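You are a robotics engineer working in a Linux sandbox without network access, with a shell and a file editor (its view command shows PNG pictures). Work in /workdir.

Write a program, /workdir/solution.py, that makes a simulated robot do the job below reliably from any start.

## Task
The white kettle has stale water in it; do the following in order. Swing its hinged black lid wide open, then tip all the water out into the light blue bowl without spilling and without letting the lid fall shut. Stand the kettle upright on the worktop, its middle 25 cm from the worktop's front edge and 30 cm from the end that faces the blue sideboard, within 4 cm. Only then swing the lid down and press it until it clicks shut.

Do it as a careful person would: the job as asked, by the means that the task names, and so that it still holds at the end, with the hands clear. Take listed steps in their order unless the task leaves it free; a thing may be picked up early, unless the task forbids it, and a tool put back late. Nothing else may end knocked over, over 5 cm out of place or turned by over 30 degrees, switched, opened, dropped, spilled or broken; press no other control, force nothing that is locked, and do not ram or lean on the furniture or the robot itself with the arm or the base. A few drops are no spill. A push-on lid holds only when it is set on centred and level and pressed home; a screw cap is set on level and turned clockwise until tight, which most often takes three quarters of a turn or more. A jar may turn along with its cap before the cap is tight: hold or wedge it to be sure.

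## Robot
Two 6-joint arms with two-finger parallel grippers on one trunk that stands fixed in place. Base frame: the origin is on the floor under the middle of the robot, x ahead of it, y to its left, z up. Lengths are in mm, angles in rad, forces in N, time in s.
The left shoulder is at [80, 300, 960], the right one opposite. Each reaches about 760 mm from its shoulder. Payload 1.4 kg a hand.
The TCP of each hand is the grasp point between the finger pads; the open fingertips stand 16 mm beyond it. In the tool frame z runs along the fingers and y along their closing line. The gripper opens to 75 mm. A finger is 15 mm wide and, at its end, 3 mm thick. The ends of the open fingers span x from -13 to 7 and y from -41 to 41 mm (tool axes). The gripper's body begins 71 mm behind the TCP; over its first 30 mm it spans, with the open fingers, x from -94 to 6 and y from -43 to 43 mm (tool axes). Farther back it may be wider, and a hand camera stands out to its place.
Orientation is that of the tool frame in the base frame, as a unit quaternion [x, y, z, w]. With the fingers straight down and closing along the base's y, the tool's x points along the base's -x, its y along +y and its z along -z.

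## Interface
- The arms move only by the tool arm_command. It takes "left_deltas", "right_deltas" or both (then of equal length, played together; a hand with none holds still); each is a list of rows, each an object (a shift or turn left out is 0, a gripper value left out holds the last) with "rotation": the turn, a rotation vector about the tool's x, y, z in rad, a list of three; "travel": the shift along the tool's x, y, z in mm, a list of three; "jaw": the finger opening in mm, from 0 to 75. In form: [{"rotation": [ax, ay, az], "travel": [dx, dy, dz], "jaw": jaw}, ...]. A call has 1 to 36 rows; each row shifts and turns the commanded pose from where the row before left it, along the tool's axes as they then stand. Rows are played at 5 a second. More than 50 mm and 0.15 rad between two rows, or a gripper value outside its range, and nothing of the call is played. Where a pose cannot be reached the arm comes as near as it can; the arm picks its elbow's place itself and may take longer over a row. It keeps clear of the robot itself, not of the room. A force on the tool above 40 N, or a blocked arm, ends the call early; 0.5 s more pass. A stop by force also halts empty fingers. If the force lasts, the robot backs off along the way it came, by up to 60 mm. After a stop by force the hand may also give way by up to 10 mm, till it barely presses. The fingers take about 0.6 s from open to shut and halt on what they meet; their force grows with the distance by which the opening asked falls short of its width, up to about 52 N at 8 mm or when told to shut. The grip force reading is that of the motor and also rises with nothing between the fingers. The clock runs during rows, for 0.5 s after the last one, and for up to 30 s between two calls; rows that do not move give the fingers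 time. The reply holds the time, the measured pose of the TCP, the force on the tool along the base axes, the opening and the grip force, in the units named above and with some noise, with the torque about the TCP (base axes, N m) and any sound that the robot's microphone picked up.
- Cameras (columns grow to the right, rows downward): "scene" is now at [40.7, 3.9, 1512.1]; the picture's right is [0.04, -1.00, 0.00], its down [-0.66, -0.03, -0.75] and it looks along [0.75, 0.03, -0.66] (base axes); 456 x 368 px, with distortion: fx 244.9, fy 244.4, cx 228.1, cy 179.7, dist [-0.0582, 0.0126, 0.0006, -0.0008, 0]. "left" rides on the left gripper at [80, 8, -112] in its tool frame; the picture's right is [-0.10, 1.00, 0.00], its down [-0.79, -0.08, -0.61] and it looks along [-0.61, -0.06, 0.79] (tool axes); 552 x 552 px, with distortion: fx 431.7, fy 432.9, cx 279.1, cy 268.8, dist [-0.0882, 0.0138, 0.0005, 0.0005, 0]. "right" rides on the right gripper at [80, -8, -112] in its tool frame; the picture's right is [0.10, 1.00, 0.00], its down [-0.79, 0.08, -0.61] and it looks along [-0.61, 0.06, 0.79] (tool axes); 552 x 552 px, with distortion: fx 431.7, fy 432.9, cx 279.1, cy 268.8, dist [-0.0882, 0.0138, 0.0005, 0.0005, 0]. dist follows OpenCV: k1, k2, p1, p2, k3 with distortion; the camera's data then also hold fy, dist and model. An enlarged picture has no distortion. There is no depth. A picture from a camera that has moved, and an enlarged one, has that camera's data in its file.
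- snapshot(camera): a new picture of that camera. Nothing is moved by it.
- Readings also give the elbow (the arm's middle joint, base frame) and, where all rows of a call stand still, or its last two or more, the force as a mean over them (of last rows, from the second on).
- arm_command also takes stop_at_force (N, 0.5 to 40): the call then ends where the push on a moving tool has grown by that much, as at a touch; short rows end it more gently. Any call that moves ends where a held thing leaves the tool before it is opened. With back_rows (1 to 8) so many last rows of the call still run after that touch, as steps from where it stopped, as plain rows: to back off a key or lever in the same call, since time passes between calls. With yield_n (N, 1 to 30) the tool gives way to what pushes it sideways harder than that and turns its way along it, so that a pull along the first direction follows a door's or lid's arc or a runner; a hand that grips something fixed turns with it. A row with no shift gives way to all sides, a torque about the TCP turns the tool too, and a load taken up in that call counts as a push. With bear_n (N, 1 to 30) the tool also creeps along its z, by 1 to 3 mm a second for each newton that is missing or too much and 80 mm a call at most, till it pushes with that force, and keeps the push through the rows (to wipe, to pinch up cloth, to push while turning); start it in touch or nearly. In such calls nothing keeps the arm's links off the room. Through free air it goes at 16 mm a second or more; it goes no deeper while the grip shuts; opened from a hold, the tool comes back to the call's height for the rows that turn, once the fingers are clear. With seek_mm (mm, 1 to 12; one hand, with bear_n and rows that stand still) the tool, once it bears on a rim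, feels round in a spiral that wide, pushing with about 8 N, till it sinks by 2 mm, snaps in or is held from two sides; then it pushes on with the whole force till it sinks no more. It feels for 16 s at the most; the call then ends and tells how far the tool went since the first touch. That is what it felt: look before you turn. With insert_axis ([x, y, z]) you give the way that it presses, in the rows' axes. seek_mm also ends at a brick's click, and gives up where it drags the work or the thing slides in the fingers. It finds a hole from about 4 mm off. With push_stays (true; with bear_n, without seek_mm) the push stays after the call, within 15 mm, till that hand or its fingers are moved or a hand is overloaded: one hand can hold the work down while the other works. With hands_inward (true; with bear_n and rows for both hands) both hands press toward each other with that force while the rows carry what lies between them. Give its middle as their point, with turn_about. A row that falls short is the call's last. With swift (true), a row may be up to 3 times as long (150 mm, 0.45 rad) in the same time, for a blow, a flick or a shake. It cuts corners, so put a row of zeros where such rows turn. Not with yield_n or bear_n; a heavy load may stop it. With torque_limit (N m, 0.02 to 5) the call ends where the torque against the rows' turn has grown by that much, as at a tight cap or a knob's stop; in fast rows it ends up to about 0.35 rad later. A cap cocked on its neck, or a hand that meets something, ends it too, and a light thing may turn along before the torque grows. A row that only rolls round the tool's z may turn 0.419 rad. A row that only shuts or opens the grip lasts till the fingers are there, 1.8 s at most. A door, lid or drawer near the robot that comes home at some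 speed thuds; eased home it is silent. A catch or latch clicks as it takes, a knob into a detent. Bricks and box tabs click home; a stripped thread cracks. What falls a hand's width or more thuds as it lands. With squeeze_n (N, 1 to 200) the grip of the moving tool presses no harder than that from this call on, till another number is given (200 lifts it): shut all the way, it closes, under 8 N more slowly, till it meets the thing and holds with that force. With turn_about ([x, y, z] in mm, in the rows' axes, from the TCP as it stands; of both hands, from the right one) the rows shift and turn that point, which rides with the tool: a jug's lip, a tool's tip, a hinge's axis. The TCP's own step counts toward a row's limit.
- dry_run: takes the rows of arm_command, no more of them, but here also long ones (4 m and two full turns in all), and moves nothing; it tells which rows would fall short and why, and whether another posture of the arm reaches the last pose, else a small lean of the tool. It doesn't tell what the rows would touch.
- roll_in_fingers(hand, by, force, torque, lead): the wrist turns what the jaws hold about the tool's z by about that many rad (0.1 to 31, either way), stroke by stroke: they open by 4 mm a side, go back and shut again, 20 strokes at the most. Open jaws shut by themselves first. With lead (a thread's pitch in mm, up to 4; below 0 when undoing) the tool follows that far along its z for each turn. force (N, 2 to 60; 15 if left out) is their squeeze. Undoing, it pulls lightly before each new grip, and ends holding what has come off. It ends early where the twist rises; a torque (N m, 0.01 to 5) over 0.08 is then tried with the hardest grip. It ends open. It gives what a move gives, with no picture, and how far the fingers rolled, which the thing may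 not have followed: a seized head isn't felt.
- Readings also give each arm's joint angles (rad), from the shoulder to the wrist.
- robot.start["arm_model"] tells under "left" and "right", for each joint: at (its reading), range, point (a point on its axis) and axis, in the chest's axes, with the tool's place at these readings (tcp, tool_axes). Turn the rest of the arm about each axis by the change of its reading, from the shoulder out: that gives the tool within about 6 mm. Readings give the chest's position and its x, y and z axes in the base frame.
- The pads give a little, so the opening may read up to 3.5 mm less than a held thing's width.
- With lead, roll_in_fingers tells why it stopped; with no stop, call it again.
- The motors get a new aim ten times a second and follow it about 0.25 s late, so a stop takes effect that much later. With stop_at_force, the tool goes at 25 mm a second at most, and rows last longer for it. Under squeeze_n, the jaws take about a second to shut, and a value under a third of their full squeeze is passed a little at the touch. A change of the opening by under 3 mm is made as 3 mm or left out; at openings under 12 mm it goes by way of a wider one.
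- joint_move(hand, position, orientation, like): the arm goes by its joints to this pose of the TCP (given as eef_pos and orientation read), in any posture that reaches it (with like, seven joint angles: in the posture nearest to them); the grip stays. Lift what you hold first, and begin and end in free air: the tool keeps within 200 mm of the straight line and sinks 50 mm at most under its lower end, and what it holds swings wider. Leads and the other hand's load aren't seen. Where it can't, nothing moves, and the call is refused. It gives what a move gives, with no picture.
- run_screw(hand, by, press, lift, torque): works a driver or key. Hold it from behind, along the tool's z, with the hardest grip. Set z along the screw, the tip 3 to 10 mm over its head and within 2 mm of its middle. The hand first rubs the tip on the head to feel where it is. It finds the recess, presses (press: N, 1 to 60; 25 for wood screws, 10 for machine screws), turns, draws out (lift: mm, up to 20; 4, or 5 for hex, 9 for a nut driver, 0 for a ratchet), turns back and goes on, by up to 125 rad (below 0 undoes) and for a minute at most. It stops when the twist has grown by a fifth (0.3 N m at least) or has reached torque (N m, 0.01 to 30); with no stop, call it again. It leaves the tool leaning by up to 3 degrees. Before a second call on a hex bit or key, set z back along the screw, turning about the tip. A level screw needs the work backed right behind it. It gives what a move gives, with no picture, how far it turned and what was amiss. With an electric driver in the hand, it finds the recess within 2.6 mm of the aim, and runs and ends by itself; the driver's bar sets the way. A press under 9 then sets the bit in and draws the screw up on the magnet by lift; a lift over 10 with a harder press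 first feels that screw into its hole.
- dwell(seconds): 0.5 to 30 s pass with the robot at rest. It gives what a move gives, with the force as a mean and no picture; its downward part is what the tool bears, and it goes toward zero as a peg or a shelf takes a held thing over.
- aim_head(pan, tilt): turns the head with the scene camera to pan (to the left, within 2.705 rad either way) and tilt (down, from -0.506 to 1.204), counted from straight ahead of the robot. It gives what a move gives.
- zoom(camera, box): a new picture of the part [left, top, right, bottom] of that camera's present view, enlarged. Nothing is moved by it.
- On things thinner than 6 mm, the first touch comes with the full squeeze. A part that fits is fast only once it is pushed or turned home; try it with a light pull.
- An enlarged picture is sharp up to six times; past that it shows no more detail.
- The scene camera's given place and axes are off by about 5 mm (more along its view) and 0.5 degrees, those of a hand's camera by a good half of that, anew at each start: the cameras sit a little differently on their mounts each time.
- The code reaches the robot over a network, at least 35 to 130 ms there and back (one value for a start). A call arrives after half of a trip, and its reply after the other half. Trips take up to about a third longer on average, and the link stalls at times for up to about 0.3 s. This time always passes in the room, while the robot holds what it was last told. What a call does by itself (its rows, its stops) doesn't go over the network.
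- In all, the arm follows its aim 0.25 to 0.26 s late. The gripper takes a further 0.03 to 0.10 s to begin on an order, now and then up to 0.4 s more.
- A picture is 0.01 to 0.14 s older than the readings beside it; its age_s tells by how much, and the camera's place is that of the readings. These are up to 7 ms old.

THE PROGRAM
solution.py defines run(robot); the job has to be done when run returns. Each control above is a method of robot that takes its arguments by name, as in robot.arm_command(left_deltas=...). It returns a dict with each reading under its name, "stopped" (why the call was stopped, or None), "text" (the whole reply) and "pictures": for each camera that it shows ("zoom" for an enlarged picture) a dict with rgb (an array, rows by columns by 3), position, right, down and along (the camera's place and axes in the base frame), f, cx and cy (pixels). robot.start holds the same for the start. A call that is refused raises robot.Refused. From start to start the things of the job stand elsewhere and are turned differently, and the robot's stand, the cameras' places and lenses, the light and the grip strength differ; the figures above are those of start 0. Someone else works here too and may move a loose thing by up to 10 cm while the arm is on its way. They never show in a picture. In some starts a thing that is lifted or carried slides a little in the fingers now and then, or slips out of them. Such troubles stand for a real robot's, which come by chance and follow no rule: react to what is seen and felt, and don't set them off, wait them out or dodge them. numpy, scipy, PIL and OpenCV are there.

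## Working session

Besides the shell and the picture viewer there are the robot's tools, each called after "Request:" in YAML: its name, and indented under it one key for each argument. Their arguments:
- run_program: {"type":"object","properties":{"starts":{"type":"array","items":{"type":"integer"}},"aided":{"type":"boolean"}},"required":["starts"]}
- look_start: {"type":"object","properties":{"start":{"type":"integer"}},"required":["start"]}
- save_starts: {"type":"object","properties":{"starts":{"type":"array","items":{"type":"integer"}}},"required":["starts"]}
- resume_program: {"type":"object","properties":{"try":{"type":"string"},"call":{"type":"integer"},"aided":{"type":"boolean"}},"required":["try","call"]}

Start 0 reads:
clock: 0.0
left_eef_pos: [307.3, 301.1, 885.0]
left_orientation: [0.003, 1.0, 0.004, 0.004]
left_force: [-0.1, 0.4, 0.5]
left_moment: [0.02, -0.04, 0.01]
left_gripper_width: 74.9
left_grip_force: 0.0
left_joint angles: [0.002, 0.138, 0.0, 2.063, 0.934, 1.58, -0.003]
left_elbow: [116.1, 299.9, 1222.1]
right_eef_pos: [306.4, -299.5, 884.5]
right_orientation: [-0.005, 1.0, -0.002, 0.002]
right_force: [-1.2, 0.4, -0.1]
right_moment: [0.01, -0.01, -0.03]
right_gripper_width: 74.9
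right_grip_force: 0.0
right_joint angles: [0.005, 0.14, 0.0, 2.065, 0.934, 1.574, -0.005]
right_elbow: [116.9, -299.9, 1221.1]
chest position: [0.0, 0.1, 960.0]
chest axes: [[1.0, 0.0, 0.0], [0.0, 1.0, 0.0], [0.0, 0.0, 1.0]]
head pan, tilt: [0.045, 0.719]
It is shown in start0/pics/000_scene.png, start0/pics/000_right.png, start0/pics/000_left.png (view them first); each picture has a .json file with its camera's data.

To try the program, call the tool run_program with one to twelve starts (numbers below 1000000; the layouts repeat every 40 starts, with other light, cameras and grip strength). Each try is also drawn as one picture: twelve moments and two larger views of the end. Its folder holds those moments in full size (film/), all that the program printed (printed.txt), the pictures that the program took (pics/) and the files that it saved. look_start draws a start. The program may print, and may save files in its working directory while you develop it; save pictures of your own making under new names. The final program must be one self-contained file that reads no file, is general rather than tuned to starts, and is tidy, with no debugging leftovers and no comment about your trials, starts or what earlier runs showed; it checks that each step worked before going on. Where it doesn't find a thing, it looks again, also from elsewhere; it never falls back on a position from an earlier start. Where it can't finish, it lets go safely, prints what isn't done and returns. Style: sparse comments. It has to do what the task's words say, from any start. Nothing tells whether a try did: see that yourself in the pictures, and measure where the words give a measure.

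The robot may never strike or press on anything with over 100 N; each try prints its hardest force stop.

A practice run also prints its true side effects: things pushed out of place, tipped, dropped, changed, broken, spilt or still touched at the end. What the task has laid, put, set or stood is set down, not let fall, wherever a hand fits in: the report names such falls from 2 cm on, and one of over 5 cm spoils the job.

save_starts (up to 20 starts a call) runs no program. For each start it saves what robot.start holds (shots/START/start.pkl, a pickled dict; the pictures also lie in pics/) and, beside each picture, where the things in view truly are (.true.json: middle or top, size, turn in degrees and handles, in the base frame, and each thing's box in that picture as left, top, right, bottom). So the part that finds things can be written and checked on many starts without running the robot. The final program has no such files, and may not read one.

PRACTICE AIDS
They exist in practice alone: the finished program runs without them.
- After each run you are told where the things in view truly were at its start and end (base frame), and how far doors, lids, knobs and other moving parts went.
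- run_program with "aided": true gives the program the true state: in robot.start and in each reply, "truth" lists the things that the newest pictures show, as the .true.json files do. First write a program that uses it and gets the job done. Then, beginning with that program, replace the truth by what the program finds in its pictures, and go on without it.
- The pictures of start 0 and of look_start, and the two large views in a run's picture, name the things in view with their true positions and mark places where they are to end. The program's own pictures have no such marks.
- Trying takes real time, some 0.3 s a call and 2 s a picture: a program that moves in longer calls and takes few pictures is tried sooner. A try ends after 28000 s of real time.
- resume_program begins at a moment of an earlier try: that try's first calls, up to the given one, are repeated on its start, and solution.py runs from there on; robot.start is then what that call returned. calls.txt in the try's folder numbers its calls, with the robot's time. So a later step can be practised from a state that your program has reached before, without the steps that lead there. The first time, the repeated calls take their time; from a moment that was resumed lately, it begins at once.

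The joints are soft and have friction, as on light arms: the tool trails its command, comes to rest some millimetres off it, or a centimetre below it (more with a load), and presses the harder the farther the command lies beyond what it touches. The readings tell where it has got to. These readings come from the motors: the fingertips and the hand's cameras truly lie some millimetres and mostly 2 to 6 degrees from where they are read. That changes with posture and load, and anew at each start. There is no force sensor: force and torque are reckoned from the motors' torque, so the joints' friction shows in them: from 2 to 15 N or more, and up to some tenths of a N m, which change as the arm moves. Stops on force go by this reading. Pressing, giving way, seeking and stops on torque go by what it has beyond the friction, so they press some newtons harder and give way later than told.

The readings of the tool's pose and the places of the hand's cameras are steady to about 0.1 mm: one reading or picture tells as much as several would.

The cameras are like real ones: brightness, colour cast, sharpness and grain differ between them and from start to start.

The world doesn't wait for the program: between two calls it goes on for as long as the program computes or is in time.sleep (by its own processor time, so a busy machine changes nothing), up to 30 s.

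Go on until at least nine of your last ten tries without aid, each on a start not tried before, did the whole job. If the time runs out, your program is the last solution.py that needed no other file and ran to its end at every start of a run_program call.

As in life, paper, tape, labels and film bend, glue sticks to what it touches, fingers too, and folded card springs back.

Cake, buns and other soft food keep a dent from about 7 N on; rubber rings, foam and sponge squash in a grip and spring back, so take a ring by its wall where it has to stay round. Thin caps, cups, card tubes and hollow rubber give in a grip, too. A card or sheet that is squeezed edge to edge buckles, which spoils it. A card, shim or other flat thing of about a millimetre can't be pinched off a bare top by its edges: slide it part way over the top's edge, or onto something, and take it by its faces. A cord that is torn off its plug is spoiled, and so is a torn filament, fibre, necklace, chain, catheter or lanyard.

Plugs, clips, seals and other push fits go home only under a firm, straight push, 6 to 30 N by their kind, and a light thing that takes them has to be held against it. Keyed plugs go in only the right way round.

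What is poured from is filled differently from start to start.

```bash
cd /workdir; ls -laR . | head -50; nproc; python3 -V; pip list 2>/dev/null | head -50
```

```text
.:
total 16
drwxr-xr-x  4 agent agent 4096 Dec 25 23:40 .
drwxr-xr-x 22 root  root  4096 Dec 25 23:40 ..
drwxr-xr-x  2 agent agent 4096 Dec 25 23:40 pics
drwxr-xr-x  3 agent agent 4096 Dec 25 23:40 start0

./pics:
total 8
drwxr-xr-x 2 agent agent 4096 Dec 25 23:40 .
drwxr-xr-x 4 agent agent 4096 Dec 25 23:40 ..

./start0:
total 12
drwxr-xr-x 3 agent agent 4096 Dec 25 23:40 .
drwxr-xr-x 4 agent agent 4096 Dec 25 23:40 ..
drwxr-xr-x 2 agent agent 4096 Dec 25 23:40 pics

./start0/pics:
total 916
drwxr-xr-x 2 agent agent   4096 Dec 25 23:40 .
drwxr-xr-x 3 agent agent   4096 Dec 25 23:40 ..
-rw-r--r-- 1 agent agent    273 Jan  1  1970 000_left.json
-rw-r--r-- 1 agent agent 305965 Jan  1  1970 000_left.png
-rw-r--r-- 1 agent agent    274 Jan  1  1970 000_right.json
-rw-r--r-- 1 agent agent 365155 Jan  1  1970 000_right.png
-rw-r--r-- 1 agent agent    270 Jan  1  1970 000_scene.json
-rw-r--r-- 1 agent agent 239264 Jan  1  1970 000_scene.png
2
Python 3.13.15
```

View /workdir/start0/pics/000_scene.png

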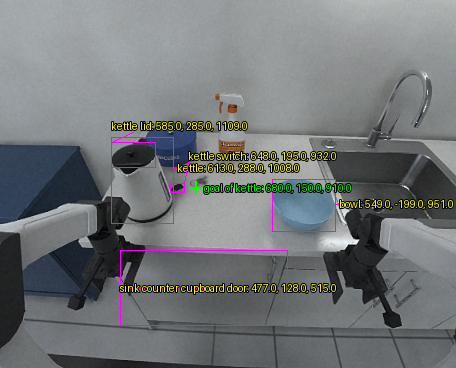

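View /workdir/start0/pics/000_right.png

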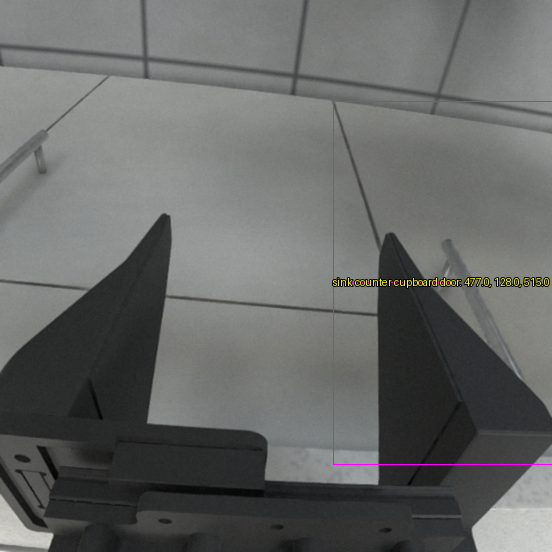

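View /workdir/start0/pics/000_left.png

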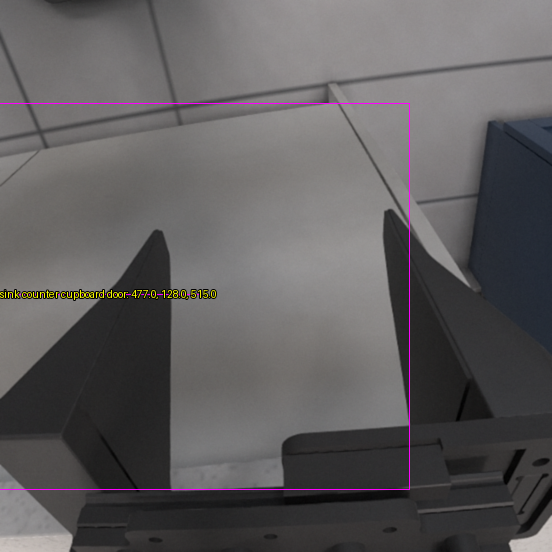

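Request:
save_starts:
  starts: [0,1,2,3,4,5,6,7,8,9,10,11,12,13,14,15,16,17,18,19]

```text
shots/0: start.pkl, pics/000_scene.true.json, pics/000_right.true.json, pics/000_left.true.json
shots/1: start.pkl, pics/000_scene.true.json, pics/000_right.true.json, pics/000_left.true.json
shots/2: start.pkl, pics/000_scene.true.json, pics/000_right.true.json, pics/000_left.true.json
shots/3: start.pkl, pics/000_scene.true.json, pics/000_right.true.json, pics/000_left.true.json
shots/4: start.pkl, pics/000_scene.true.json, pics/000_right.true.json, pics/000_left.true.json
shots/5: start.pkl, pics/000_scene.true.json, pics/000_right.true.json, pics/000_left.true.json
start 6: the simulator could not run this start; take another
shots/7: start.pkl, pics/000_scene.true.json, pics/000_right.true.json, pics/000_left.true.json
shots/8: start.pkl, pics/000_scene.true.json, pics/000_right.true.json, pics/000_left.true.json
shots/9: start.pkl, pics/000_scene.true.json, pics/000_right.true.json, pics/000_left.true.json
shots/10: start.pkl, pics/000_scene.true.json, pics/000_right.true.json, pics/000_left.true.json
shots/11: start.pkl, pics/000_scene.true.json, pics/000_right.true.json, pics/000_left.true.json
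shots/12: start.pkl, pics/000_scene.true.json, pics/000_right.true.json, pics/000_left.true.json
shots/13: start.pkl, pics/000_scene.true.json, pics/000_right.true.json, pics/000_left.true.json
shots/14: start.pkl, pics/000_scene.true.json, pics/000_right.true.json, pics/000_left.true.json
shots/15: start.pkl, pics/000_scene.true.json, pics/000_right.true.json, pics/000_left.true.json
shots/16: start.pkl, pics/000_scene.true.json, pics/000_right.true.json, pics/000_left.true.json
shots/17: start.pkl, pics/000_scene.true.json, pics/000_right.true.json, pics/000_left.true.json
shots/18: start.pkl, pics/000_scene.true.json, pics/000_right.true.json, pics/000_left.true.json
shots/19: start.pkl, pics/000_scene.true.json, pics/000_right.true.json, pics/000_left.true.json
```

```bash
cd /workdir; cat start0/pics/*.json; python3 -c "
import numpy, scipy, PIL, cv2; print(numpy.__version__, scipy.__version__, PIL.__version__, cv2.__version__)
try:
    import matplotlib; print(matplotlib.__version__)
except Exception as e: print(e)
"; free -g
```

```text
{"position": [226.7, 308.8, 996.4], "right": [0.1024, 0.9947, 0.0083], "down": [0.7824, -0.0857, 0.6169], "along": [0.6143, -0.0567, -0.787], "f": 431.7, "cx": 279.1, "cy": 268.8, "fy": 432.9, "dist": [-0.0882, 0.0138, 0.0005, 0.0005, 0], "model": "radial", "age_s": 0.037}{"position": [226.4, -308.3, 995.3], "right": [-0.1078, 0.9942, -0.0044], "down": [0.7844, 0.0877, 0.614], "along": [0.6108, 0.0627, -0.7893], "f": 431.7, "cx": 279.1, "cy": 268.8, "fy": 432.9, "dist": [-0.0882, 0.0138, 0.0005, 0.0005, 0], "model": "radial", "age_s": 0.029}{"position": [40.7, 3.9, 1512.1], "right": [0.045, -0.999, 0.0], "down": [-0.6586, -0.0296, -0.7519], "along": [0.7511, 0.0338, -0.6593], "f": 244.9, "cx": 228.1, "cy": 179.7, "fy": 244.4, "dist":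 [-0.0582, 0.0126, 0.0006, -0.0008, 0], "model": "radial", "age_s": 0.041}2.3.5 1.16.1 12.3.0 4.12.0
No module named 'matplotlib'
               total        used        free      shared  buff/cache   available
Mem:               3           0           3           0           0           3
Swap:              0           0           0
```

Request:
save_starts:
  starts: [20,21,22,23,24,25,26,27,28,29,30,31,32,33,34,35,36,37,38,39]

```text
shots/20: start.pkl, pics/000_scene.true.json, pics/000_right.true.json, pics/000_left.true.json
shots/21: start.pkl, pics/000_scene.true.json, pics/000_right.true.json, pics/000_left.true.json
shots/22: start.pkl, pics/000_scene.true.json, pics/000_right.true.json, pics/000_left.true.json
shots/23: start.pkl, pics/000_scene.true.json, pics/000_right.true.json, pics/000_left.true.json
shots/24: start.pkl, pics/000_scene.true.json, pics/000_right.true.json, pics/000_left.true.json
shots/25: start.pkl, pics/000_scene.true.json, pics/000_right.true.json, pics/000_left.true.json
shots/26: start.pkl, pics/000_scene.true.json, pics/000_right.true.json, pics/000_left.true.json
shots/27: start.pkl, pics/000_scene.true.json, pics/000_right.true.json, pics/000_left.true.json
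shots/28: start.pkl, pics/000_scene.true.json, pics/000_right.true.json, pics/000_left.true.json
shots/29: start.pkl, pics/000_scene.true.json, pics/000_right.true.json, pics/000_left.true.json
shots/30: start.pkl, pics/000_scene.true.json, pics/000_right.true.json, pics/000_left.true.json
shots/31: start.pkl, pics/000_scene.true.json, pics/000_right.true.json, pics/000_left.true.json
shots/32: start.pkl, pics/000_scene.true.json, pics/000_right.true.json, pics/000_left.true.json
shots/33: start.pkl, pics/000_scene.true.json, pics/000_right.true.json, pics/000_left.true.json
shots/34: start.pkl, pics/000_scene.true.json, pics/000_right.true.json, pics/000_left.true.json
shots/35: start.pkl, pics/000_scene.true.json, pics/000_right.true.json, pics/000_left.true.json
shots/36: start.pkl, pics/000_scene.true.json, pics/000_right.true.json, pics/000_left.true.json
shots/37: start.pkl, pics/000_scene.true.json, pics/000_right.true.json, pics/000_left.true.json
shots/38: start.pkl, pics/000_scene.true.json, pics/000_right.true.json, pics/000_left.true.json
shots/39: start.pkl, pics/000_scene.true.json, pics/000_right.true.json, pics/000_left.true.json
```

```bash
cd /workdir; cat shots/0/pics/000_scene.true.json; echo; python3 -c "
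import pickle, numpy as np
s=pickle.load(open('shots/0/start.pkl','rb'))
for k,v in s.items():
    if k=='pictures':
        for c,p in v.items():
            print(c,{kk:(vv if kk!='rgb' else vv.shape) for kk,vv in p.items()})
    else: print(k,repr(v))
"
```

```text
{"time_s": 0.0, "things": [{"name": "kettle lid", "centre": [585.0, 285.0, 1109.0], "handles": [[569.0, 282.0, 1132.0]], "moves": "turns", "axis": [-0.12, 0.99, 0.0], "pivot": [643.0, 291.0, 1109.0], "now": -0.0, "shut_open": [0.0, 82.0], "box": [111, 142, 155, 167]}, {"name": "kettle", "centre": [613.0, 288.0, 1008.0], "size": [219.0, 156.0, 196.0], "yaw": 7.0, "tilt": 0, "foot_top_z": [910.0, 1106.0], "handles": [[706.0, 299.0, 1023.0]], "box": [111, 137, 173, 223]}, {"name": "bowl", "centre": [549.0, -199.0, 951.0], "size": [180.0, 175.0, 82.0], "yaw": 17.0, "tilt": 0, "foot_top_z": [910.0, 992.0], "box": [272, 179, 335, 231]}, {"name": "left sink counter worktop", "top": [738.0, 73.0, 910.0], "size": [747.0, 596.0], "yaw": -90.0}, {"name": "kettle switch", "centre": [648.0, 195.0, 932.0], "handles": [[651.0, 191.0, 936.0]], "moves": "turns", "axis": [0.8, 0.6, 0.0], "pivot": [625.0, 226.0, 932.0], "now": -0.0, "shut_open": [0.0, 14.0], "box": [170, 183, 184, 192]}, {"name": "sink counter cupboard door", "centre": [477.0, 128.0, 515.0], "handles": [[430.0, -126.0, 756.0]], "moves": "turns", "axis": [0.0, 0.0, -1.0], "pivot": [468.0, 428.0, 514.0], "now": 0.0, "shut_open": [0.0, 94.0], "box": [120, 250, 287, 325]}]}
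stopped None
text 'clock: 0.0\nleft_eef_pos: [307.3, 301.1, 885.0]\nleft_orientation: [0.003, 1.0, 0.004, 0.004]\nleft_force: [-0.1, 0.4, 0.5]\nleft_moment: [0.02, -0.04, 0.01]\nleft_gripper_width: 74.9\nleft_grip_force: 0.0\nleft_joint angles: [0.002, 0.138, 0.0, 2.063, 0.934, 1.58, -0.003]\nleft_elbow: [116.1, 299.9, 1222.1]\nright_eef_pos: [306.4, -299.5, 884.5]\nright_orientation: [-0.005, 1.0, -0.002, 0.002]\nright_force: [-1.2, 0.4, -0.1]\nright_moment: [0.01, -0.01, -0.03]\nright_gripper_width: 74.9\nright_grip_force: 0.0\nright_joint angles: [0.005, 0.14, 0.0, 2.065, 0.934, 1.574, -0.005]\nright_elbow: [116.9, -299.9, 1221.1]\nchest position: [0.0, 0.1, 960.0]\nchest axes: [[1.0, 0.0, 0.0], [0.0, 1.0, 0.0], [0.0, 0.0, 1.0]]\nhead pan, tilt: [0.045, 0.719]'
clock 0.0
left_eef_pos [307.3, 301.1, 885.0]
left_orientation [0.003, 1.0, 0.004, 0.004]
left_force [-0.1, 0.4, 0.5]
left_moment [0.02, -0.04, 0.01]
left_gripper_width 74.9
left_grip_force 0.0
left_joint angles [0.002, 0.138, 0.0, 2.063, 0.934, 1.58, -0.003]
left_elbow [116.1, 299.9, 1222.1]
right_eef_pos [306.4, -299.5, 884.5]
right_orientation [-0.005, 1.0, -0.002, 0.002]
right_force [-1.2, 0.4, -0.1]
right_moment [0.01, -0.01, -0.03]
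right_gripper_width 74.9
right_grip_force 0.0
right_joint angles [0.005, 0.14, 0.0, 2.065, 0.934, 1.574, -0.005]
right_elbow [116.9, -299.9, 1221.1]
chest position [0.0, 0.1, 960.0]
chest axes [[1.0, 0.0, 0.0], [0.0, 1.0, 0.0], [0.0, 0.0, 1.0]]
head pan, tilt [0.045, 0.719]
scene {'position': array([  40.7,    3.9, 1512.1]), 'right': array([ 0.045, -0.999,  0.   ]), 'down': array([-0.6586, -0.0296, -0.7519]), 'along': array([ 0.7511,  0.0338, -0.6593]), 'f': 244.9, 'cx': 228.1, 'cy': 179.7, 'fy': 244.4, 'dist': array([-0.0582,  0.0126,  0.0006, -0.0008,  0.    ]), 'model': 'radial', 'age_s': 0.041, 'rgb': (368, 456, 3)}
right {'position': array([ 226.4, -308.3,  995.3]), 'right': array([-0.1078,  0.9942, -0.0044]), 'down': array([0.7844, 0.0877, 0.614 ]), 'along': array([ 0.6108,  0.0627, -0.7893]), 'f': 431.7, 'cx': 279.1, 'cy': 268.8, 'fy': 432.9, 'dist': array([-0.0882,  0.0138,  0.0005,  0.0005,  0.    ]), 'model': 'radial', 'age_s': 0.029, 'rgb': (552, 552, 3)}
left {'position': array([226.7, 308.8, 996.4]), 'right': array([0.1024, 0.9947, 0.0083]), 'down': array([ 0.7824, -0.0857,  0.6169]), 'along': array([ 0.6143, -0.0567, -0.787 ]), 'f': 431.7, 'cx': 279.1, 'cy': 268.8, 'fy': 432.9, 'dist': array([-0.0882,  0.0138,  0.0005,  0.0005,  0.    ]), 'model': 'radial', 'age_s': 0.037, 'rgb': (552, 552, 3)}
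arm_model {'left': {'at': [0.00175, 0.13736, 0.0, 2.06368, 0.93305, 1.579, -0.00314], 'range': [[-2.58309, 3.01942], [-1.53589, 2.05949], [0.0, 0.0], [0.03491, 3.05433], [-1.53589, 1.53589], [0.03491, 3.10669], [-2.05949, 2.05949]], 'point': [[60.0, 300.0, -40.9], [80.0, 299.9, 0.0], [80.0, 299.9, 0.0], [116.1, 299.9, 261.5], [349.4, 299.5, 165.6], [389.5, 299.4, 91.9], [350.3, 299.8, 56.3]], 'axis': [[0.0, 0.0, -1.0], [0.0018, 1.0, 0.0], [0.0, 0.0, 0.0], [0.0018, 1.0, 0.0], [0.0018, 1.0, 0.0], [1.0, -0.0018, 0.0077], [-0.0077, -0.0081, 0.9999]], 'slides': [False, False, False, False, False, False, False], 'tcp': [307.3, 301.0, -75.0], 'tool_axes': [[-1.0, 0.0049, -0.0077], [0.0048, 1.0, 0.0082], [0.0077, 0.0081, -0.9999]]}, 'right': {'at': [0.00576, 0.13928, 0.0, 2.06472, 0.93445, 1.57464, -0.00454], 'range': [[-2.58309, 3.01942], [-1.53589, 2.05949], [0.0, 0.0], [0.03491, 3.05433], [-1.53589, 1.53589], [0.03491, 3.10669], [-2.05949, 2.05949]], 'point': [[60.0, -300.0, -40.9], [80.0, -299.9, 0.0], [80.0, -299.9, 0.0], [116.6, -299.6, 261.4], [349.7, -298.3, 164.9], [389.4, -298.1, 91.0], [350.0, -298.5, 55.6]], 'axis': [[0.0, 0.0, 1.0], [-0.0058, 1.0, 0.0], [0.0, 0.0, 0.0], [-0.0058, 1.0, 0.0], [-0.0058, 1.0, 0.0], [-1.0, -0.0058, -0.0032], [0.0033, -0.0038, -1.0]], 'slides': [False, False, False, False, False, False, False], 'tcp': [306.4, -299.4, -75.6], 'tool_axes': [[-0.9999, -0.0103, -0.0032], [-0.0103, 0.9999, -0.0038], [0.0033, -0.0038, -1.0]]}}
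```

```bash
cd /workdir; python3 -c "
import json,glob,pickle,numpy as np
for s in range(40):
    try: t=json.load(open(f'shots/{s}/pics/000_scene.true.json'))
    except: continue
    st=pickle.load(open(f'shots/{s}/start.pkl','rb'))
    print(s, st['head pan, tilt'], st['chest position'], st['left_eef_pos'], st['right_eef_pos'])
    for th in t['things']:
        if 'door' in th['name']: continue
        print('    ',{k:v for k,v in th.items() if k not in('box','moves','tilt','now')})
" | cut -c1-230 | head -150
```

```text
0 [0.045, 0.719] [0.0, 0.1, 960.0] [307.3, 301.1, 885.0] [306.4, -299.5, 884.5]
     {'name': 'kettle lid', 'centre': [585.0, 285.0, 1109.0], 'handles': [[569.0, 282.0, 1132.0]], 'axis': [-0.12, 0.99, 0.0], 'pivot': [643.0, 291.0, 1109.0], 'shut_open': [0.0, 82.0]}
     {'name': 'kettle', 'centre': [613.0, 288.0, 1008.0], 'size': [219.0, 156.0, 196.0], 'yaw': 7.0, 'foot_top_z': [910.0, 1106.0], 'handles': [[706.0, 299.0, 1023.0]]}
     {'name': 'bowl', 'centre': [549.0, -199.0, 951.0], 'size': [180.0, 175.0, 82.0], 'yaw': 17.0, 'foot_top_z': [910.0, 992.0]}
     {'name': 'left sink counter worktop', 'top': [738.0, 73.0, 910.0], 'size': [747.0, 596.0], 'yaw': -90.0}
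     {'name': 'kettle switch', 'centre': [648.0, 195.0, 932.0], 'handles': [[651.0, 191.0, 936.0]], 'axis': [0.8, 0.6, 0.0], 'pivot': [625.0, 226.0, 932.0], 'shut_open': [0.0, 14.0]}
1 [0.119, 0.707] [-0.1, 0.1, 960.0] [306.7, 301.5, 885.1] [307.0, -298.6, 884.2]
     {'name': 'kettle lid', 'centre': [590.0, 268.0, 1109.0], 'handles': [[589.0, 284.0, 1132.0]], 'axis': [1.0, 0.03, 0.0], 'pivot': [591.0, 210.0, 1109.0], 'shut_open': [0.0, 82.0]}
     {'name': 'kettle', 'centre': [590.0, 240.0, 1008.0], 'size': [219.0, 156.0, 196.0], 'yaw': -88.0, 'foot_top_z': [910.0, 1106.0], 'handles': [[593.0, 146.0, 1023.0]]}
     {'name': 'bowl', 'centre': [545.0, -112.0, 951.0], 'size': [180.0, 175.0, 82.0], 'yaw': 147.0, 'foot_top_z': [910.0, 992.0]}
     {'name': 'left sink counter worktop', 'top': [738.0, 73.0, 910.0], 'size': [747.0, 596.0], 'yaw': -90.0}
     {'name': 'kettle switch', 'centre': [494.0, 212.0, 932.0], 'handles': [[490.0, 210.0, 936.0]], 'axis': [0.53, -0.85, 0.0], 'pivot': [528.0, 233.0, 932.0], 'shut_open': [0.0, 14.0]}
2 [0.044, 0.668] [-0.0, -0.1, 960.0] [396.9, 302.8, 885.8] [398.7, -299.8, 884.6]
     {'name': 'kettle lid', 'centre': [624.0, 91.0, 1109.0], 'handles': [[639.0, 97.0, 1132.0]], 'axis': [0.34, -0.94, 0.0], 'pivot': [569.0, 72.0, 1109.0], 'shut_open': [0.0, 82.0]}
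     {'name': 'kettle', 'centre': [597.0, 82.0, 1008.0], 'size': [219.0, 156.0, 196.0], 'yaw': -160.0, 'foot_top_z': [910.0, 1106.0], 'handles': [[509.0, 50.0, 1023.0]]}
     {'name': 'bowl', 'centre': [709.0, -234.0, 951.0], 'size': [180.0, 175.0, 82.0], 'yaw': -157.0, 'foot_top_z': [910.0, 992.0]}
     {'name': 'kettle switch', 'centre': [542.0, 165.0, 932.0], 'handles': [[538.0, 168.0, 936.0]], 'axis': [-0.65, -0.76, 0.0], 'pivot': [572.0, 140.0, 932.0], 'shut_open': [0.0, 14.0]}
3 [0.065, 0.733] [0.1, 0.1, 960.0] [396.7, 302.5, 884.5] [398.8, -303.2, 883.6]
     {'name': 'kettle lid', 'centre': [642.0, 130.0, 1109.0], 'handles': [[631.0, 118.0, 1132.0]], 'axis': [-0.74, 0.68, 0.0], 'pivot': [682.0, 172.0, 1109.0], 'shut_open': [0.0, 82.0]}
     {'name': 'kettle', 'centre': [661.0, 150.0, 1008.0], 'size': [219.0, 156.0, 196.0], 'yaw': 47.0, 'foot_top_z': [910.0, 1106.0], 'handles': [[725.0, 219.0, 1023.0]]}
     {'name': 'bowl', 'centre': [781.0, -139.0, 951.0], 'size': [180.0, 175.0, 82.0], 'yaw': -12.0, 'foot_top_z': [910.0, 992.0]}
4 [0.098, 0.803] [-0.1, -0.0, 960.0] [306.8, 299.7, 884.5] [306.1, -301.2, 883.9]
     {'name': 'kettle lid', 'centre': [597.0, 72.0, 1109.0], 'handles': [[582.0, 66.0, 1132.0]], 'axis': [-0.29, 0.96, 0.0], 'pivot': [653.0, 88.0, 1109.0], 'shut_open': [0.0, 82.0]}
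     {'name': 'kettle', 'centre': [624.0, 79.0, 1008.0], 'size': [219.0, 156.0, 196.0], 'yaw': 17.0, 'foot_top_z': [910.0, 1106.0], 'handles': [[714.0, 106.0, 1023.0]]}
     {'name': 'bowl', 'centre': [545.0, -221.0, 951.0], 'size': [180.0, 175.0, 82.0], 'yaw': -98.0, 'foot_top_z': [910.0, 992.0]}
5 [0.047, 0.848] [0.1, 0.0, 960.2] [307.5, 302.0, 884.7] [305.0, -302.2, 883.8]
     {'name': 'kettle lid', 'centre': [627.0, 121.0, 1109.0], 'handles': [[643.0, 122.0, 1132.0]], 'axis': [0.0, -1.0, 0.0], 'pivot': [568.0, 122.0, 1109.0], 'shut_open': [0.0, 82.0]}
     {'name': 'kettle', 'centre': [599.0, 122.0, 1008.0], 'size': [219.0, 156.0, 196.0], 'yaw': -180.0, 'foot_top_z': [910.0, 1106.0], 'handles': [[505.0, 122.0, 1023.0]]}
     {'name': 'bowl', 'centre': [661.0, -86.0, 951.0], 'size': [180.0, 175.0, 82.0], 'yaw': -20.0, 'foot_top_z': [910.0, 992.0]}
     {'name': 'kettle switch', 'centre': [575.0, 219.0, 932.0], 'handles': [[572.0, 223.0, 936.0]], 'axis': [-0.87, -0.5, 0.0], 'pivot': [594.0, 185.0, 932.0], 'shut_open': [0.0, 14.0]}
7 [0.119, 0.737] [-0.1, -0.2, 960.1] [303.5, 300.2, 888.0] [305.8, -300.6, 883.9]
     {'name': 'kettle lid', 'centre': [585.0, 231.0, 1109.0], 'handles': [[579.0, 246.0, 1132.0]], 'axis': [0.96, 0.29, 0.0], 'pivot': [601.0, 175.0, 1109.0], 'shut_open': [0.0, 82.0]}
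     {'name': 'kettle', 'centre': [592.0, 204.0, 1008.0], 'size': [219.0, 156.0, 196.0], 'yaw': -73.0, 'foot_top_z': [910.0, 1106.0], 'handles': [[620.0, 114.0, 1023.0]]}
     {'name': 'bowl', 'centre': [639.0, -210.0, 951.0], 'size': [180.0, 175.0, 82.0], 'yaw': 87.0, 'foot_top_z': [910.0, 992.0]}
     {'name': 'left sink counter worktop', 'top': [738.0, 73.0, 910.0], 'size': [747.0, 596.0], 'yaw': -90.0}
     {'name': 'kettle switch', 'centre': [507.0, 153.0, 932.0], 'handles': [[503.0, 149.0, 936.0]], 'axis': [0.73, -0.68, 0.0], 'pivot': [534.0, 181.0, 932.0], 'shut_open': [0.0, 14.0]}
8 [0.171, 0.766] [-0.1, -0.2, 959.9] [397.3, 299.4, 885.9] [397.5, -301.8, 884.6]
     {'name': 'kettle lid', 'centre': [648.0, 181.0, 1109.0], 'handles': [[646.0, 165.0, 1132.0]], 'axis': [-0.98, 0.18, 0.0], 'pivot': [659.0, 238.0, 1109.0], 'shut_open': [0.0, 82.0]}
     {'name': 'kettle', 'centre': [654.0, 209.0, 1008.0], 'size': [219.0, 156.0, 196.0], 'yaw': 80.0, 'foot_top_z': [910.0, 1106.0], 'handles': [[671.0, 301.0, 1023.0]]}
     {'name': 'bowl', 'centre': [654.0, -160.0, 951.0], 'size': [180.0, 175.0, 82.0], 'yaw': -162.0, 'foot_top_z': [910.0, 992.0]}
     {'name': 'left sink counter worktop', 'top': [788.0, 73.0, 910.0], 'size': [747.0, 596.0], 'yaw': -90.0}
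9 [-0.045, 0.642] [0.0, -0.3, 959.9] [306.2, 302.1, 885.5] [305.3, -301.7, 884.2]
     {'name': 'kettle lid', 'centre': [623.0, -11.0, 1109.0], 'handles': [[638.0, -17.0, 1132.0]], 'axis': [-0.41, -0.91, 0.0], 'pivot': [570.0, 13.0, 1109.0], 'shut_open': [0.0, 82.0]}
     {'name': 'kettle', 'centre': [597.0, 1.0, 1008.0], 'size': [219.0, 156.0, 196.0], 'yaw': 156.0, 'foot_top_z': [910.0, 1106.0], 'handles': [[512.0, 39.0, 1023.0]]}
     {'name': 'bowl', 'centre': [673.0, -303.0, 951.0], 'size': [180.0, 175.0, 82.0], 'yaw': -103.0, 'foot_top_z': [910.0, 992.0]}
     {'name': 'kettle switch', 'centre': [615.0, 99.0, 932.0], 'handles': [[614.0, 104.0, 936.0]], 'axis': [-0.99, -0.1, 0.0], 'pivot': [619.0, 60.0, 932.0], 'shut_open': [0.0, 14.0]}
10 [0.038, 0.618] [0.0, 0.1, 960.1] [394.5, 299.6, 889.8] [396.6, -300.1, 885.2]
     {'name': 'kettle lid', 'centre': [716.0, 110.0, 1109.0], 'handles': [[732.0, 112.0, 1132.0]], 'axis': [0.11, -0.99, 0.0], 'pivot': [658.0, 104.0, 1109.0], 'shut_open': [0.0, 82.0]}
     {'name': 'kettle', 'centre': [688.0, 107.0, 1008.0], 'size': [219.0, 156.0, 196.0], 'yaw': -174.0, 'foot_top_z': [910.0, 1106.0], 'handles': [[595.0, 97.0, 1023.0]]}
     {'name': 'bowl', 'centre': [585.0, -252.0, 951.0], 'size': [180.0, 175.0, 82.0], 'yaw': 106.0, 'foot_top_z': [910.0, 992.0]}
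     {'name': 'kettle switch', 'centre': [653.0, 201.0, 932.0], 'handles': [[650.0, 205.0, 936.0]], 'axis': [-0.81, -0.59, 0.0], 'pivot': [676.0, 169.0, 932.0], 'shut_open': [0.0, 14.0]}
11 [0.012, 0.869] [-0.0, 0.0, 960.2] [306.3, 302.0, 885.1] [306.0, -299.2, 884.5]
     {'name': 'kettle lid', 'centre': [511.0, 67.0, 1109.0], 'handles': [[501.0, 79.0, 1132.0]], 'axis': [0.81, 0.58, 0.0], 'pivot': [545.0, 19.0, 1109.0], 'shut_open': [0.0, 82.0]}
     {'name': 'kettle', 'centre': [527.0, 43.0, 1008.0], 'size': [219.0, 156.0, 196.0], 'yaw': -54.0, 'foot_top_z': [910.0, 1106.0], 'handles': [[582.0, -33.0, 1023.0]]}
     {'name': 'bowl', 'centre': [547.0, -226.0, 951.0], 'size': [180.0, 175.0, 82.0], 'yaw': 62.0, 'foot_top_z': [910.0, 992.0]}
     {'name': 'kettle switch', 'centre': [463.0, -32.0, 932.0], 'handles': [[461.0, -37.0, 936.0]], 'axis': [0.91, -0.41, 0.0], 'pivot': [479.0, 3.0, 932.0], 'shut_open': [0.0, 14.0]}
12 [0.103, 0.744] [-0.0, -0.1, 960.1] [308.3, 302.9, 884.5] [303.5, -300.7, 884.3]
     {'name': 'kettle lid', 'centre': [586.0, 135.0, 1109.0], 'handles': [[600.0, 144.0, 1132.0]], 'axis': [0.57, -0.82, 0.0], 'pivot': [539.0, 102.0, 1109.0], 'shut_open': [0.0, 82.0]}
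     {'name': 'kettle', 'centre': [563.0, 119.0, 1008.0], 'size': [219.0, 156.0, 196.0], 'yaw': -145.0, 'foot_top_z': [910.0, 1106.0], 'handles': [[486.0, 66.0, 1023.0]]}
     {'name': 'bowl', 'centre': [564.0, -171.0, 951.0], 'size': [180.0, 175.0, 82.0], 'yaw': -65.0, 'foot_top_z': [910.0, 992.0]}
     {'name': 'left sink counter worktop', 'top': [738.0, 73.0, 910.0], 'size': [747.0, 596.0], 'yaw': -90.0}
     {'name': 'kettle switch', 'centre': [488.0, 185.0, 932.0], 'handles': [[484.0, 187.0, 936.0]], 'axis': [-0.43, -0.9, 0.0], 'pivot': [524.0, 168.0, 932.0], 'shut_open': [0.0, 14.0]}
13 [0.021, 0.654] [0.0, -0.1, 960.1] [305.7, 302.1, 885.2] [307.2, -301.7, 884.6]
     {'name': 'kettle lid', 'centre': [632.0, 70.0, 1109.0], 'handles': [[647.0, 65.0, 1132.0]], 'axis': [-0.31, -0.95, 0.0], 'pivot': [577.0, 88.0, 1109.0], 'shut_open': [0.0, 82.0]}
     {'name': 'kettle', 'centre': [605.0, 79.0, 1008.0], 'size': [219.0, 156.0, 196.0], 'yaw': 162.0, 'foot_top_z': [910.0, 1106.0], 'handles': [[516.0, 108.0, 1023.0]]}
     {'name': 'bowl', 'centre': [721.0, -295.0, 951.0], 'size': [180.0, 175.0, 82.0], 'yaw': 62.0, 'foot_top_z': [910.0, 992.0]}
     {'name': 'left sink counter worktop', 'top': [738.0, -27.0, 910.0], 'size': [747.0, 596.0], 'yaw': -90.0}
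     {'name': 'kettle switch', 'centre': [612.0, 178.0, 932.0], 'handles': [[611.0, 183.0, 936.0]], 'axis': [-0.98, -0.21, 0.0], 'pivot': [620.0, 140.0, 932.0], 'shut_open': [0.0, 14.0]}
14 [0.082, 0.792] [-0.2, -0.1, 960.1] [307.5, 297.6, 885.3] [305.6, -299.7, 884.1]
     {'name': 'kettle lid', 'centre': [534.0, 247.0, 1109.0], 'handles': [[518.0, 248.0, 1132.0]], 'axis': [0.05, 1.0, 0.0], 'pivot': [592.0, 244.0, 1109.0], 'shut_open': [0.0, 82.0]}
     {'name': 'kettle', 'centre': [562.0, 245.0, 1008.0], 'size': [219.0, 156.0, 196.0], 'yaw': -3.0, 'foot_top_z': [910.0, 1106.0], 'handles': [[656.0, 240.0, 1023.0]]}
     {'name': 'bowl', 'centre': [660.0, -111.0, 951.0], 'size': [180.0, 175.0, 82.0], 'yaw': -119.0, 'foot_top_z': [910.0, 992.0]}
     {'name': 'left sink counter worktop', 'top': [738.0, 73.0, 910.0], 'size': [747.0, 596.0], 'yaw': -90.0}
     {'name': 'kettle switch', 'centre': [581.0, 148.0, 932.0], 'handles': [[584.0, 143.0, 936.0]], 'axis': [0.89, 0.45, 0.0], 'pivot': [564.0, 183.0, 932.0], 'shut_open': [0.0, 14.0]}
15 [0.073, 0.747] [-0.1, 0.0, 959.9] [306.9, 299.3, 884.8] [306.8, -298.3, 884.4]
     {'name': 'kettle lid', 'centre': [636.0, 236.0, 1109.0], 'handles': [[652.0, 240.0, 1132.0]], 'axis': [0.2, -0.98, 0.0], 'pivot': [579.0, 225.0, 1109.0], 'shut_open': [0.0, 82.0]}
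     {'name': 'kettle', 'centre': [608.0, 231.0, 1008.0], 'size': [219.0, 156.0, 196.0], 'yaw': -169.0, 'foot_top_z': [910.0, 1106.0], 'handles': [[516.0, 213.0, 1023.0]]}
     {'name': 'bowl', 'centre': [629.0, -177.0, 951.0], 'size': [180.0, 175.0, 82.0], 'yaw': 128.0, 'foot_top_z': [910.0, 992.0]}
     {'name': 'left sink counter worktop', 'top': [738.0, 73.0, 910.0], 'size': [747.0, 596.0], 'yaw': -90.0}
     {'name': 'kettle switch', 'centre': [566.0, 321.0, 932.0], 'handles': [[562.0, 325.0, 936.0]], 'axis': [-0.75, -0.66, 0.0], 'pivot': [591.0, 291.0, 932.0], 'shut_open': [0.0, 14.0]}
16 [0.112, 0.885] [-0.1, 0.1, 960.1] [304.3, 299.8, 889.1] [305.4, -301.5, 883.6]
     {'name': 'kettle lid', 'centre': [565.0, 162.0, 1109.0], 'handles': [[576.0, 150.0, 1132.0]], 'axis': [-0.76, -0.64, 0.0], 'pivot': [528.0, 207.0, 1109.0], 'shut_open': [0.0, 82.0]}
     {'name': 'kettle', 'centre': [548.0, 184.0, 1008.0], 'size': [219.0, 156.0, 196.0], 'yaw': 130.0, 'foot_top_z': [910.0, 1106.0], 'handles': [[487.0, 256.0, 1023.0]]}
     {'name': 'bowl', 'centre': [643.0, -137.0, 951.0], 'size': [180.0, 175.0, 82.0], 'yaw': 19.0, 'foot_top_z': [910.0, 992.0]}
     {'name': 'left sink counter worktop', 'top': [738.0, 73.0, 910.0], 'size': [747.0, 596.0], 'yaw': -90.0}
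     {'name': 'kettle switch', 'centre': [606.0, 265.0, 932.0], 'handles': [[608.0, 269.0, 936.0]], 'axis': [-0.94, 0.34, 0.0], 'pivot': [593.0, 228.0, 932.0], 'shut_open': [0.0, 14.0]}
17 [0.061, 0.771] [-0.0, -0.1, 960.0] [306.8, 299.8, 885.4] [307.8, -302.3, 884.4]
     {'name': 'kettle lid', 'centre': [554.0, 146.0, 1109.0], 'handles': [[543.0, 134.0, 1132.0]], 'axis': [-0.73, 0.68, 0.0], 'pivot': [594.0, 188.0, 1109.0], 'shut_open': [0.0, 82.0]}
     {'name': 'kettle', 'centre': [574.0, 166.0, 1008.0], 'size': [219.0, 156.0, 196.0], 'yaw': 47.0, 'foot_top_z': [910.0, 1106.0], 'handles': [[638.0, 234.0, 1023.0]]}
     {'name': 'bowl', 'centre': [544.0, -205.0, 951.0], 'size': [180.0, 175.0, 82.0], 'yaw': -47.0, 'foot_top_z': [910.0, 992.0]}
     {'name': 'left sink counter worktop', 'top': [738.0, 73.0, 910.0], 'size': [747.0, 596.0], 'yaw': -90.0}
18 [-0.016, 0.752] [-0.0, -0.2, 959.8] [306.3, 299.9, 884.8] [306.2, -302.2, 884.1]
     {'name': 'kettle lid', 'centre': [585.0, 62.0, 1109.0], 'handles': [[584.0, 46.0, 1132.0]], 'axis': [-1.0, 0.07, 0.0], 'pivot': [589.0, 120.0, 1109.0], 'shut_open': [0.0, 82.0]}
     {'name': 'kettle', 'centre': [587.0, 90.0, 1008.0], 'size': [219.0, 156.0, 196.0], 'yaw': 86.0, 'foot_top_z': [910.0, 1106.0], 'handles': [[594.0, 184.0, 1023.0]]}
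     {'name': 'bowl', 'centre': [731.0, -218.0, 951.0], 'size': [180.0, 175.0, 82.0], 'yaw': -89.0, 'foot_top_z': [910.0, 992.0]}
     {'name': 'left sink counter worktop', 'top': [738.0, -27.0, 910.0], 'size': [747.0, 596.0], 'yaw': -90.0}
19 [0.021, 0.668] [0.0, 0.0, 960.1] [306.1, 300.6, 885.6] [307.3, -298.2, 884.7]
     {'name': 'kettle lid', 'centre': [635.0, 137.0, 1109.0], 'handles': [[651.0, 139.0, 1132.0]], 'axis': [0.11, -0.99, 0.0], 'pivot': [577.0, 131.0, 1109.0], 'shut_open': [0.0, 82.0]}
     {'name': 'kettle', 'centre': [607.0, 135.0, 1008.0], 'size': [219.0, 156.0, 196.0], 'yaw': -174.0, 'foot_top_z': [910.0, 1106.0], 'handles': [[514.0, 125.0, 1023.0]]}
     {'name': 'bowl', 'centre': [561.0, -128.0, 951.0], 'size': [180.0, 175.0, 82.0], 'yaw': -94.0, 'foot_top_z': [910.0, 992.0]}
     {'name': 'left sink counter worktop', 'top': [738.0, 23.0, 910.0], 'size': [747.0, 596.0], 'yaw': -90.0}
     {'name': 'kettle switch', 'centre': [573.0, 228.0, 932.0], 'handles': [[570.0, 232.0, 936.0]], 'axis': [-0.81, -0.59, 0.0], 'pivot': [596.0, 196.0, 932.0], 'shut_open': [0.0, 14.0]}
20 [-0.003, 0.661] [-0.1, 0.1, 960.0] [398.5, 299.7, 885.0] [396.2, -300.0, 884.3]
     {'name': 'kettle lid', 'centre': [661.0, 121.0, 1109.0], 'handles': [[654.0, 107.0, 1132.0]], 'axis': [-0.88, 0.47, 0.0], 'pivot': [689.0, 172.0, 1109.0], 'shut_open': [0.0, 82.0]}
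     {'name': 'kettle', 'centre': [675.0, 146.0, 1008.0], 'size': [219.0, 156.0, 196.0], 'yaw': 62.0, 'foot_top_z': [910.0, 1106.0], 'handles': [[719.0, 228.0, 1023.0]]}
     {'name': 'bowl', 'centre': [740.0, -222.0, 951.0], 'size': [180.0, 175.0, 82.0], 'yaw': 49.0, 'foot_top_z': [910.0, 992.0]}
21 [-0.07, 0.719] [0.0, 0.0, 960.0] [305.7, 301.0, 885.2] [305.0, -298.0, 884.2]
     {'name': 'kettle lid', 'centre': [564.0, 103.0, 1109.0], 'handles': [[569.0, 118.0, 1132.0]], 'axis': [0.94, -0.34, 0.0], 'pivot': [544.0, 48.0, 1109.0], 'shut_open': [0.0, 82.0]}
     {'name': 'kettle', 'centre': [554.0, 76.0, 1008.0], 'size': [219.0, 156.0, 196.0], 'yaw': -110.0, 'foot_top_z': [910.0, 1106.0], 'handles': [[522.0, -11.0, 1023.0]]}
     {'name': 'bowl', 'centre': [534.0, -206.0, 951.0], 'size': [180.0, 175.0, 82.0], 'yaw': 83.0, 'foot_top_z': [910.0, 992.0]}
     {'name': 'kettle switch', 'centre': [455.0, 87.0, 932.0], 'handles': [[450.0, 86.0, 936.0]], 'axis': [0.17, -0.99, 0.0], 'pivot': [494.0, 94.0, 932.0], 'shut_open': [0.0, 14.0]}
22 [-0.049, 0.586] [0.0, -0.1, 960.0] [306.5, 299.7, 885.7] [308.8, -299.1, 884.5]
     {'name': 'kettle lid', 'centre': [615.0, 179.0, 1109.0], 'handles': [[599.0, 181.0, 1132.0]], 'axis': [0.14, 0.99, 0.0], 'pivot': [673.0, 170.0, 1109.0], 'shut_open': [0.0, 82.0]}
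     {'name': 'kettle', 'centre': [643.0, 175.0, 1008.0], 'size': [219.0, 156.0, 196.0], 'yaw': -8.0, 'foot_top_z': [910.0, 1106.0], 'handles': [[736.0, 161.0, 1023.0]]}
     {'name': 'bowl', 'centre': [662.0, -234.0, 951.0], 'size': [180.0, 175.0, 82.0], 'yaw': -52.0, 'foot_top_z': [910.0, 992.0]}
     {'name': 'left sink counter worktop', 'top': [738.0, -27.0, 910.0], 'size': [747.0, 596.0], 'yaw': -90.0}
     {'name': 'kettle switch', 'centre': [653.0, 76.0, 932.0], 'handles': [[655.0, 71.0, 936.0]], 'axis': [0.93, 0.37, 0.0], 'pivot': [639.0, 112.0, 932.0], 'shut_open': [0.0, 14.0]}
23 [-0.073, 0.778] [-0.0, 0.1, 960.1] [306.3, 300.5, 884.7] [305.5, -302.7, 884.1]
     {'name': 'kettle lid', 'centre': [541.0, 183.0, 1109.0], 'handles': [[537.0, 198.0, 1132.0]], 'axis': [0.97, 0.26, 0.0], 'pivot': [556.0, 127.0, 1109.0], 'shut_open': [0.0, 82.0]}
     {'name': 'kettle', 'centre': [548.0, 156.0, 1008.0], 'size': [219.0, 156.0, 196.0], 'yaw': -75.0, 'foot_top_z': [910.0, 1106.0], 'handles': [[572.0, 65.0, 1023.0]]}
     {'name': 'bowl', 'centre': [666.0, -234.0, 951.0], 'size': [180.0, 175.0, 82.0], 'yaw': -86.0, 'foot_top_z': [910.0, 992.0]}
     {'name': 'left sink counter worktop', 'top': [738.0, -27.0, 910.0], 'size': [747.0, 596.0], 'yaw': -90.0}
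     {'name': 'kettle switch', 'centre': [461.0, 107.0, 932.0], 'handles': [[458.0, 104.0, 936.0]], 'axis': [0.71, -0.71, 0.0], 'pivot': [489.0, 135.0, 932.0], 'shut_open': [0.0, 14.0]}
24 [-0.049, 0.794] [0.1, -0.1, 959.9] [306.8, 297.6, 885.6] [306.1, -302.3, 884.4]
     {'name': 'kettle lid', 'centre': [500.0, 13.0, 1109.0], 'handles': [[489.0, 1.0, 1132.0]], 'axis': [-0.68, 0.73, 0.0], 'pivot': [543.0, 52.0, 1109.0], 'shut_open': [0.0, 82.0]}
     {'name': 'kettle', 'centre': [521.0, 31.0, 1008.0], 'size': [219.0, 156.0, 196.0], 'yaw': 43.0, 'foot_top_z': [910.0, 1106.0], 'handles': [[589.0, 95.0, 1023.0]]}
     {'name': 'bowl', 'centre': [551.0, -278.0, 951.0], 'size': [180.0, 175.0, 82.0], 'yaw': 176.0, 'foot_top_z': [910.0, 992.0]}
25 [-0.12, 0.532] [-0.1, 0.1, 960.1] [398.0, 303.1, 884.5] [396.7, -297.9, 884.1]
     {'name': 'kettle lid', 'centre': [700.0, 165.0, 1109.0], 'handles': [[716.0, 166.0, 1132.0]], 'axis': [0.03, -1.0, 0.0], 'pivot': [642.0, 164.0, 1109.0], 'shut_open': [0.0, 82.0]}
     {'name': 'kettle', 'centre': [672.0, 165.0, 1008.0], 'size': [219.0, 156.0, 196.0], 'yaw': -178.0, 'foot_top_z': [910.0, 1106.0], 'handles': [[578.0, 162.0, 1023.0]]}
     {'name': 'bowl', 'centre': [722.0, -153.0, 951.0], 'size': [180.0, 175.0, 82.0], 'yaw': -134.0, 'foot_top_z': [910.0, 992.0]}
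     {'name': 'kettle switch', 'centre': [645.0, 261.0, 932.0], 'handles': [[642.0, 265.0, 936.0]], 'axis': [-0.85, -0.52, 0.0], 'pivot': [665.0, 228.0, 932.0], 'shut_open': [0.0, 14.0]}
26 [0.199, 0.916] [0.1, -0.1, 960.0] [307.1, 299.5, 884.3] [306.3, -301.4, 884.1]
     {'name': 'kettle lid', 'centre': [561.0, 151.0, 1109.0], 'handles': [[571.0, 139.0, 1132.0]], 'axis': [-0.8, -0.59, 0.0], 'pivot': [527.0, 199.0, 1109.0], 'shut_open': [0.0, 82.0]}
     {'name': 'kettle', 'centre': [544.0, 174.0, 1008.0], 'size': [219.0, 156.0, 196.0], 'yaw': 126.0, 'foot_top_z': [910.0, 1106.0], 'handles': [[489.0, 250.0, 1023.0]]}
     {'name': 'bowl', 'centre': [594.0, -155.0, 951.0], 'size': [180.0, 175.0, 82.0], 'yaw': 124.0, 'foot_top_z': [910.0, 992.0]}
     {'name': 'left sink counter worktop', 'top': [738.0, 73.0, 910.0], 'size': [747.0, 596.0], 'yaw': -90.0}
     {'name': 'kettle switch', 'centre': [608.0, 251.0, 932.0], 'handles': [[610.0, 256.0, 936.0]], 'axis': [-0.92, 0.4, 0.0], 'pivot': [592.0, 215.0, 932.0], 'shut_open': [0.0, 14.0]}
27 [-0.04, 0.686] [-0.0, -0.1, 959.9] [397.9, 299.7, 884.9] [397.2, -297.4, 884.5]
     {'name': 'kettle lid', 'centre': [570.0, -31.0, 1109.0], 'handles': [[567.0, -46.0, 1132.0]], 'axis': [-0.97, 0.25, 0.0], 'pivot': [586.0, 25.0, 1109.0], 'shut_open': [0.0, 82.0]}
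     {'name': 'kettle', 'centre': [578.0, -4.0, 1008.0], 'size': [219.0, 156.0, 196.0], 'yaw': 75.0, 'foot_top_z': [910.0, 1106.0], 'handles': [[602.0, 87.0, 1023.0]]}
     {'name': 'bowl', 'centre': [762.0, -255.0, 951.0], 'size': [180.0, 175.0, 82.0], 'yaw': 75.0, 'foot_top_z': [910.0, 992.0]}
28 [0.033, 0.63] [-0.0, -0.1, 960.0] [397.4, 302.9, 885.9] [397.5, -301.9, 884.3]
     {'name': 'kettle lid', 'centre': [649.0, 199.0, 1109.0], 'handles': [[643.0, 214.0, 1132.0]], 'axis': [0.96, 0.29, 0.0], 'pivot': [665.0, 143.0, 1109.0], 'shut_open': [0.0, 82.0]}
     {'name': 'kettle', 'centre': [656.0, 172.0, 1008.0], 'size': [219.0, 156.0, 196.0], 'yaw': -73.0, 'foot_top_z': [910.0, 1106.0], 'handles': [[684.0, 82.0, 1023.0]]}
     {'name': 'bowl', 'centre': [687.0, -232.0, 951.0], 'size': [180.0, 175.0, 82.0], 'yaw': 159.0, 'foot_top_z': [910.0, 992.0]}
     {'name': 'left sink counter worktop', 'top': [788.0, 73.0, 910.0], 'size': [747.0, 596.0], 'yaw': -90.0}
     {'name': 'kettle switch', 'centre': [571.0, 121.0, 932.0], 'handles': [[567.0, 117.0, 936.0]], 'axis': [0.73, -0.68, 0.0], 'pivot': [598.0, 149.0, 932.0], 'shut_open': [0.0, 14.0]}
29 [0.003, 0.696] [0.0, -0.0, 960.0] [305.8, 300.3, 884.7] [306.5, -297.2, 884.5]
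     {'name': 'kettle lid', 'centre': [526.0, 136.0, 1109.0], 'handles': [[510.0, 139.0, 1132.0]], 'axis': [0.23, 0.97, 0.0], 'pivot': [583.0, 122.0, 1109.0], 'shut_open': [0.0, 82.0]}
```

```bash
cd /workdir; mkdir -p view; python3 -c "
import pickle,numpy as np,cv2
ims=[]
for s in range(40):
    try: st=pickle.load(open(f'shots/{s}/start.pkl','rb'))
    except: continue
    im=st['pictures']['scene']['rgb'][:,:,::-1].copy()
    cv2.putText(im,str(s),(5,25),0,0.9,(0,0,255),2)
    ims.append(im)
print(set(i.shape for i in ims))
while len(ims)%12: ims.append(ims[0]*0)
for k in range(len(ims)//12):
    g=np.vstack([np.hstack(ims[k*12+r*4:k*12+r*4+4]) for r in range(3)])
    cv2.imwrite(f'view/all{k}.png',g)
"
```

```text
{(368, 456, 3)}
```

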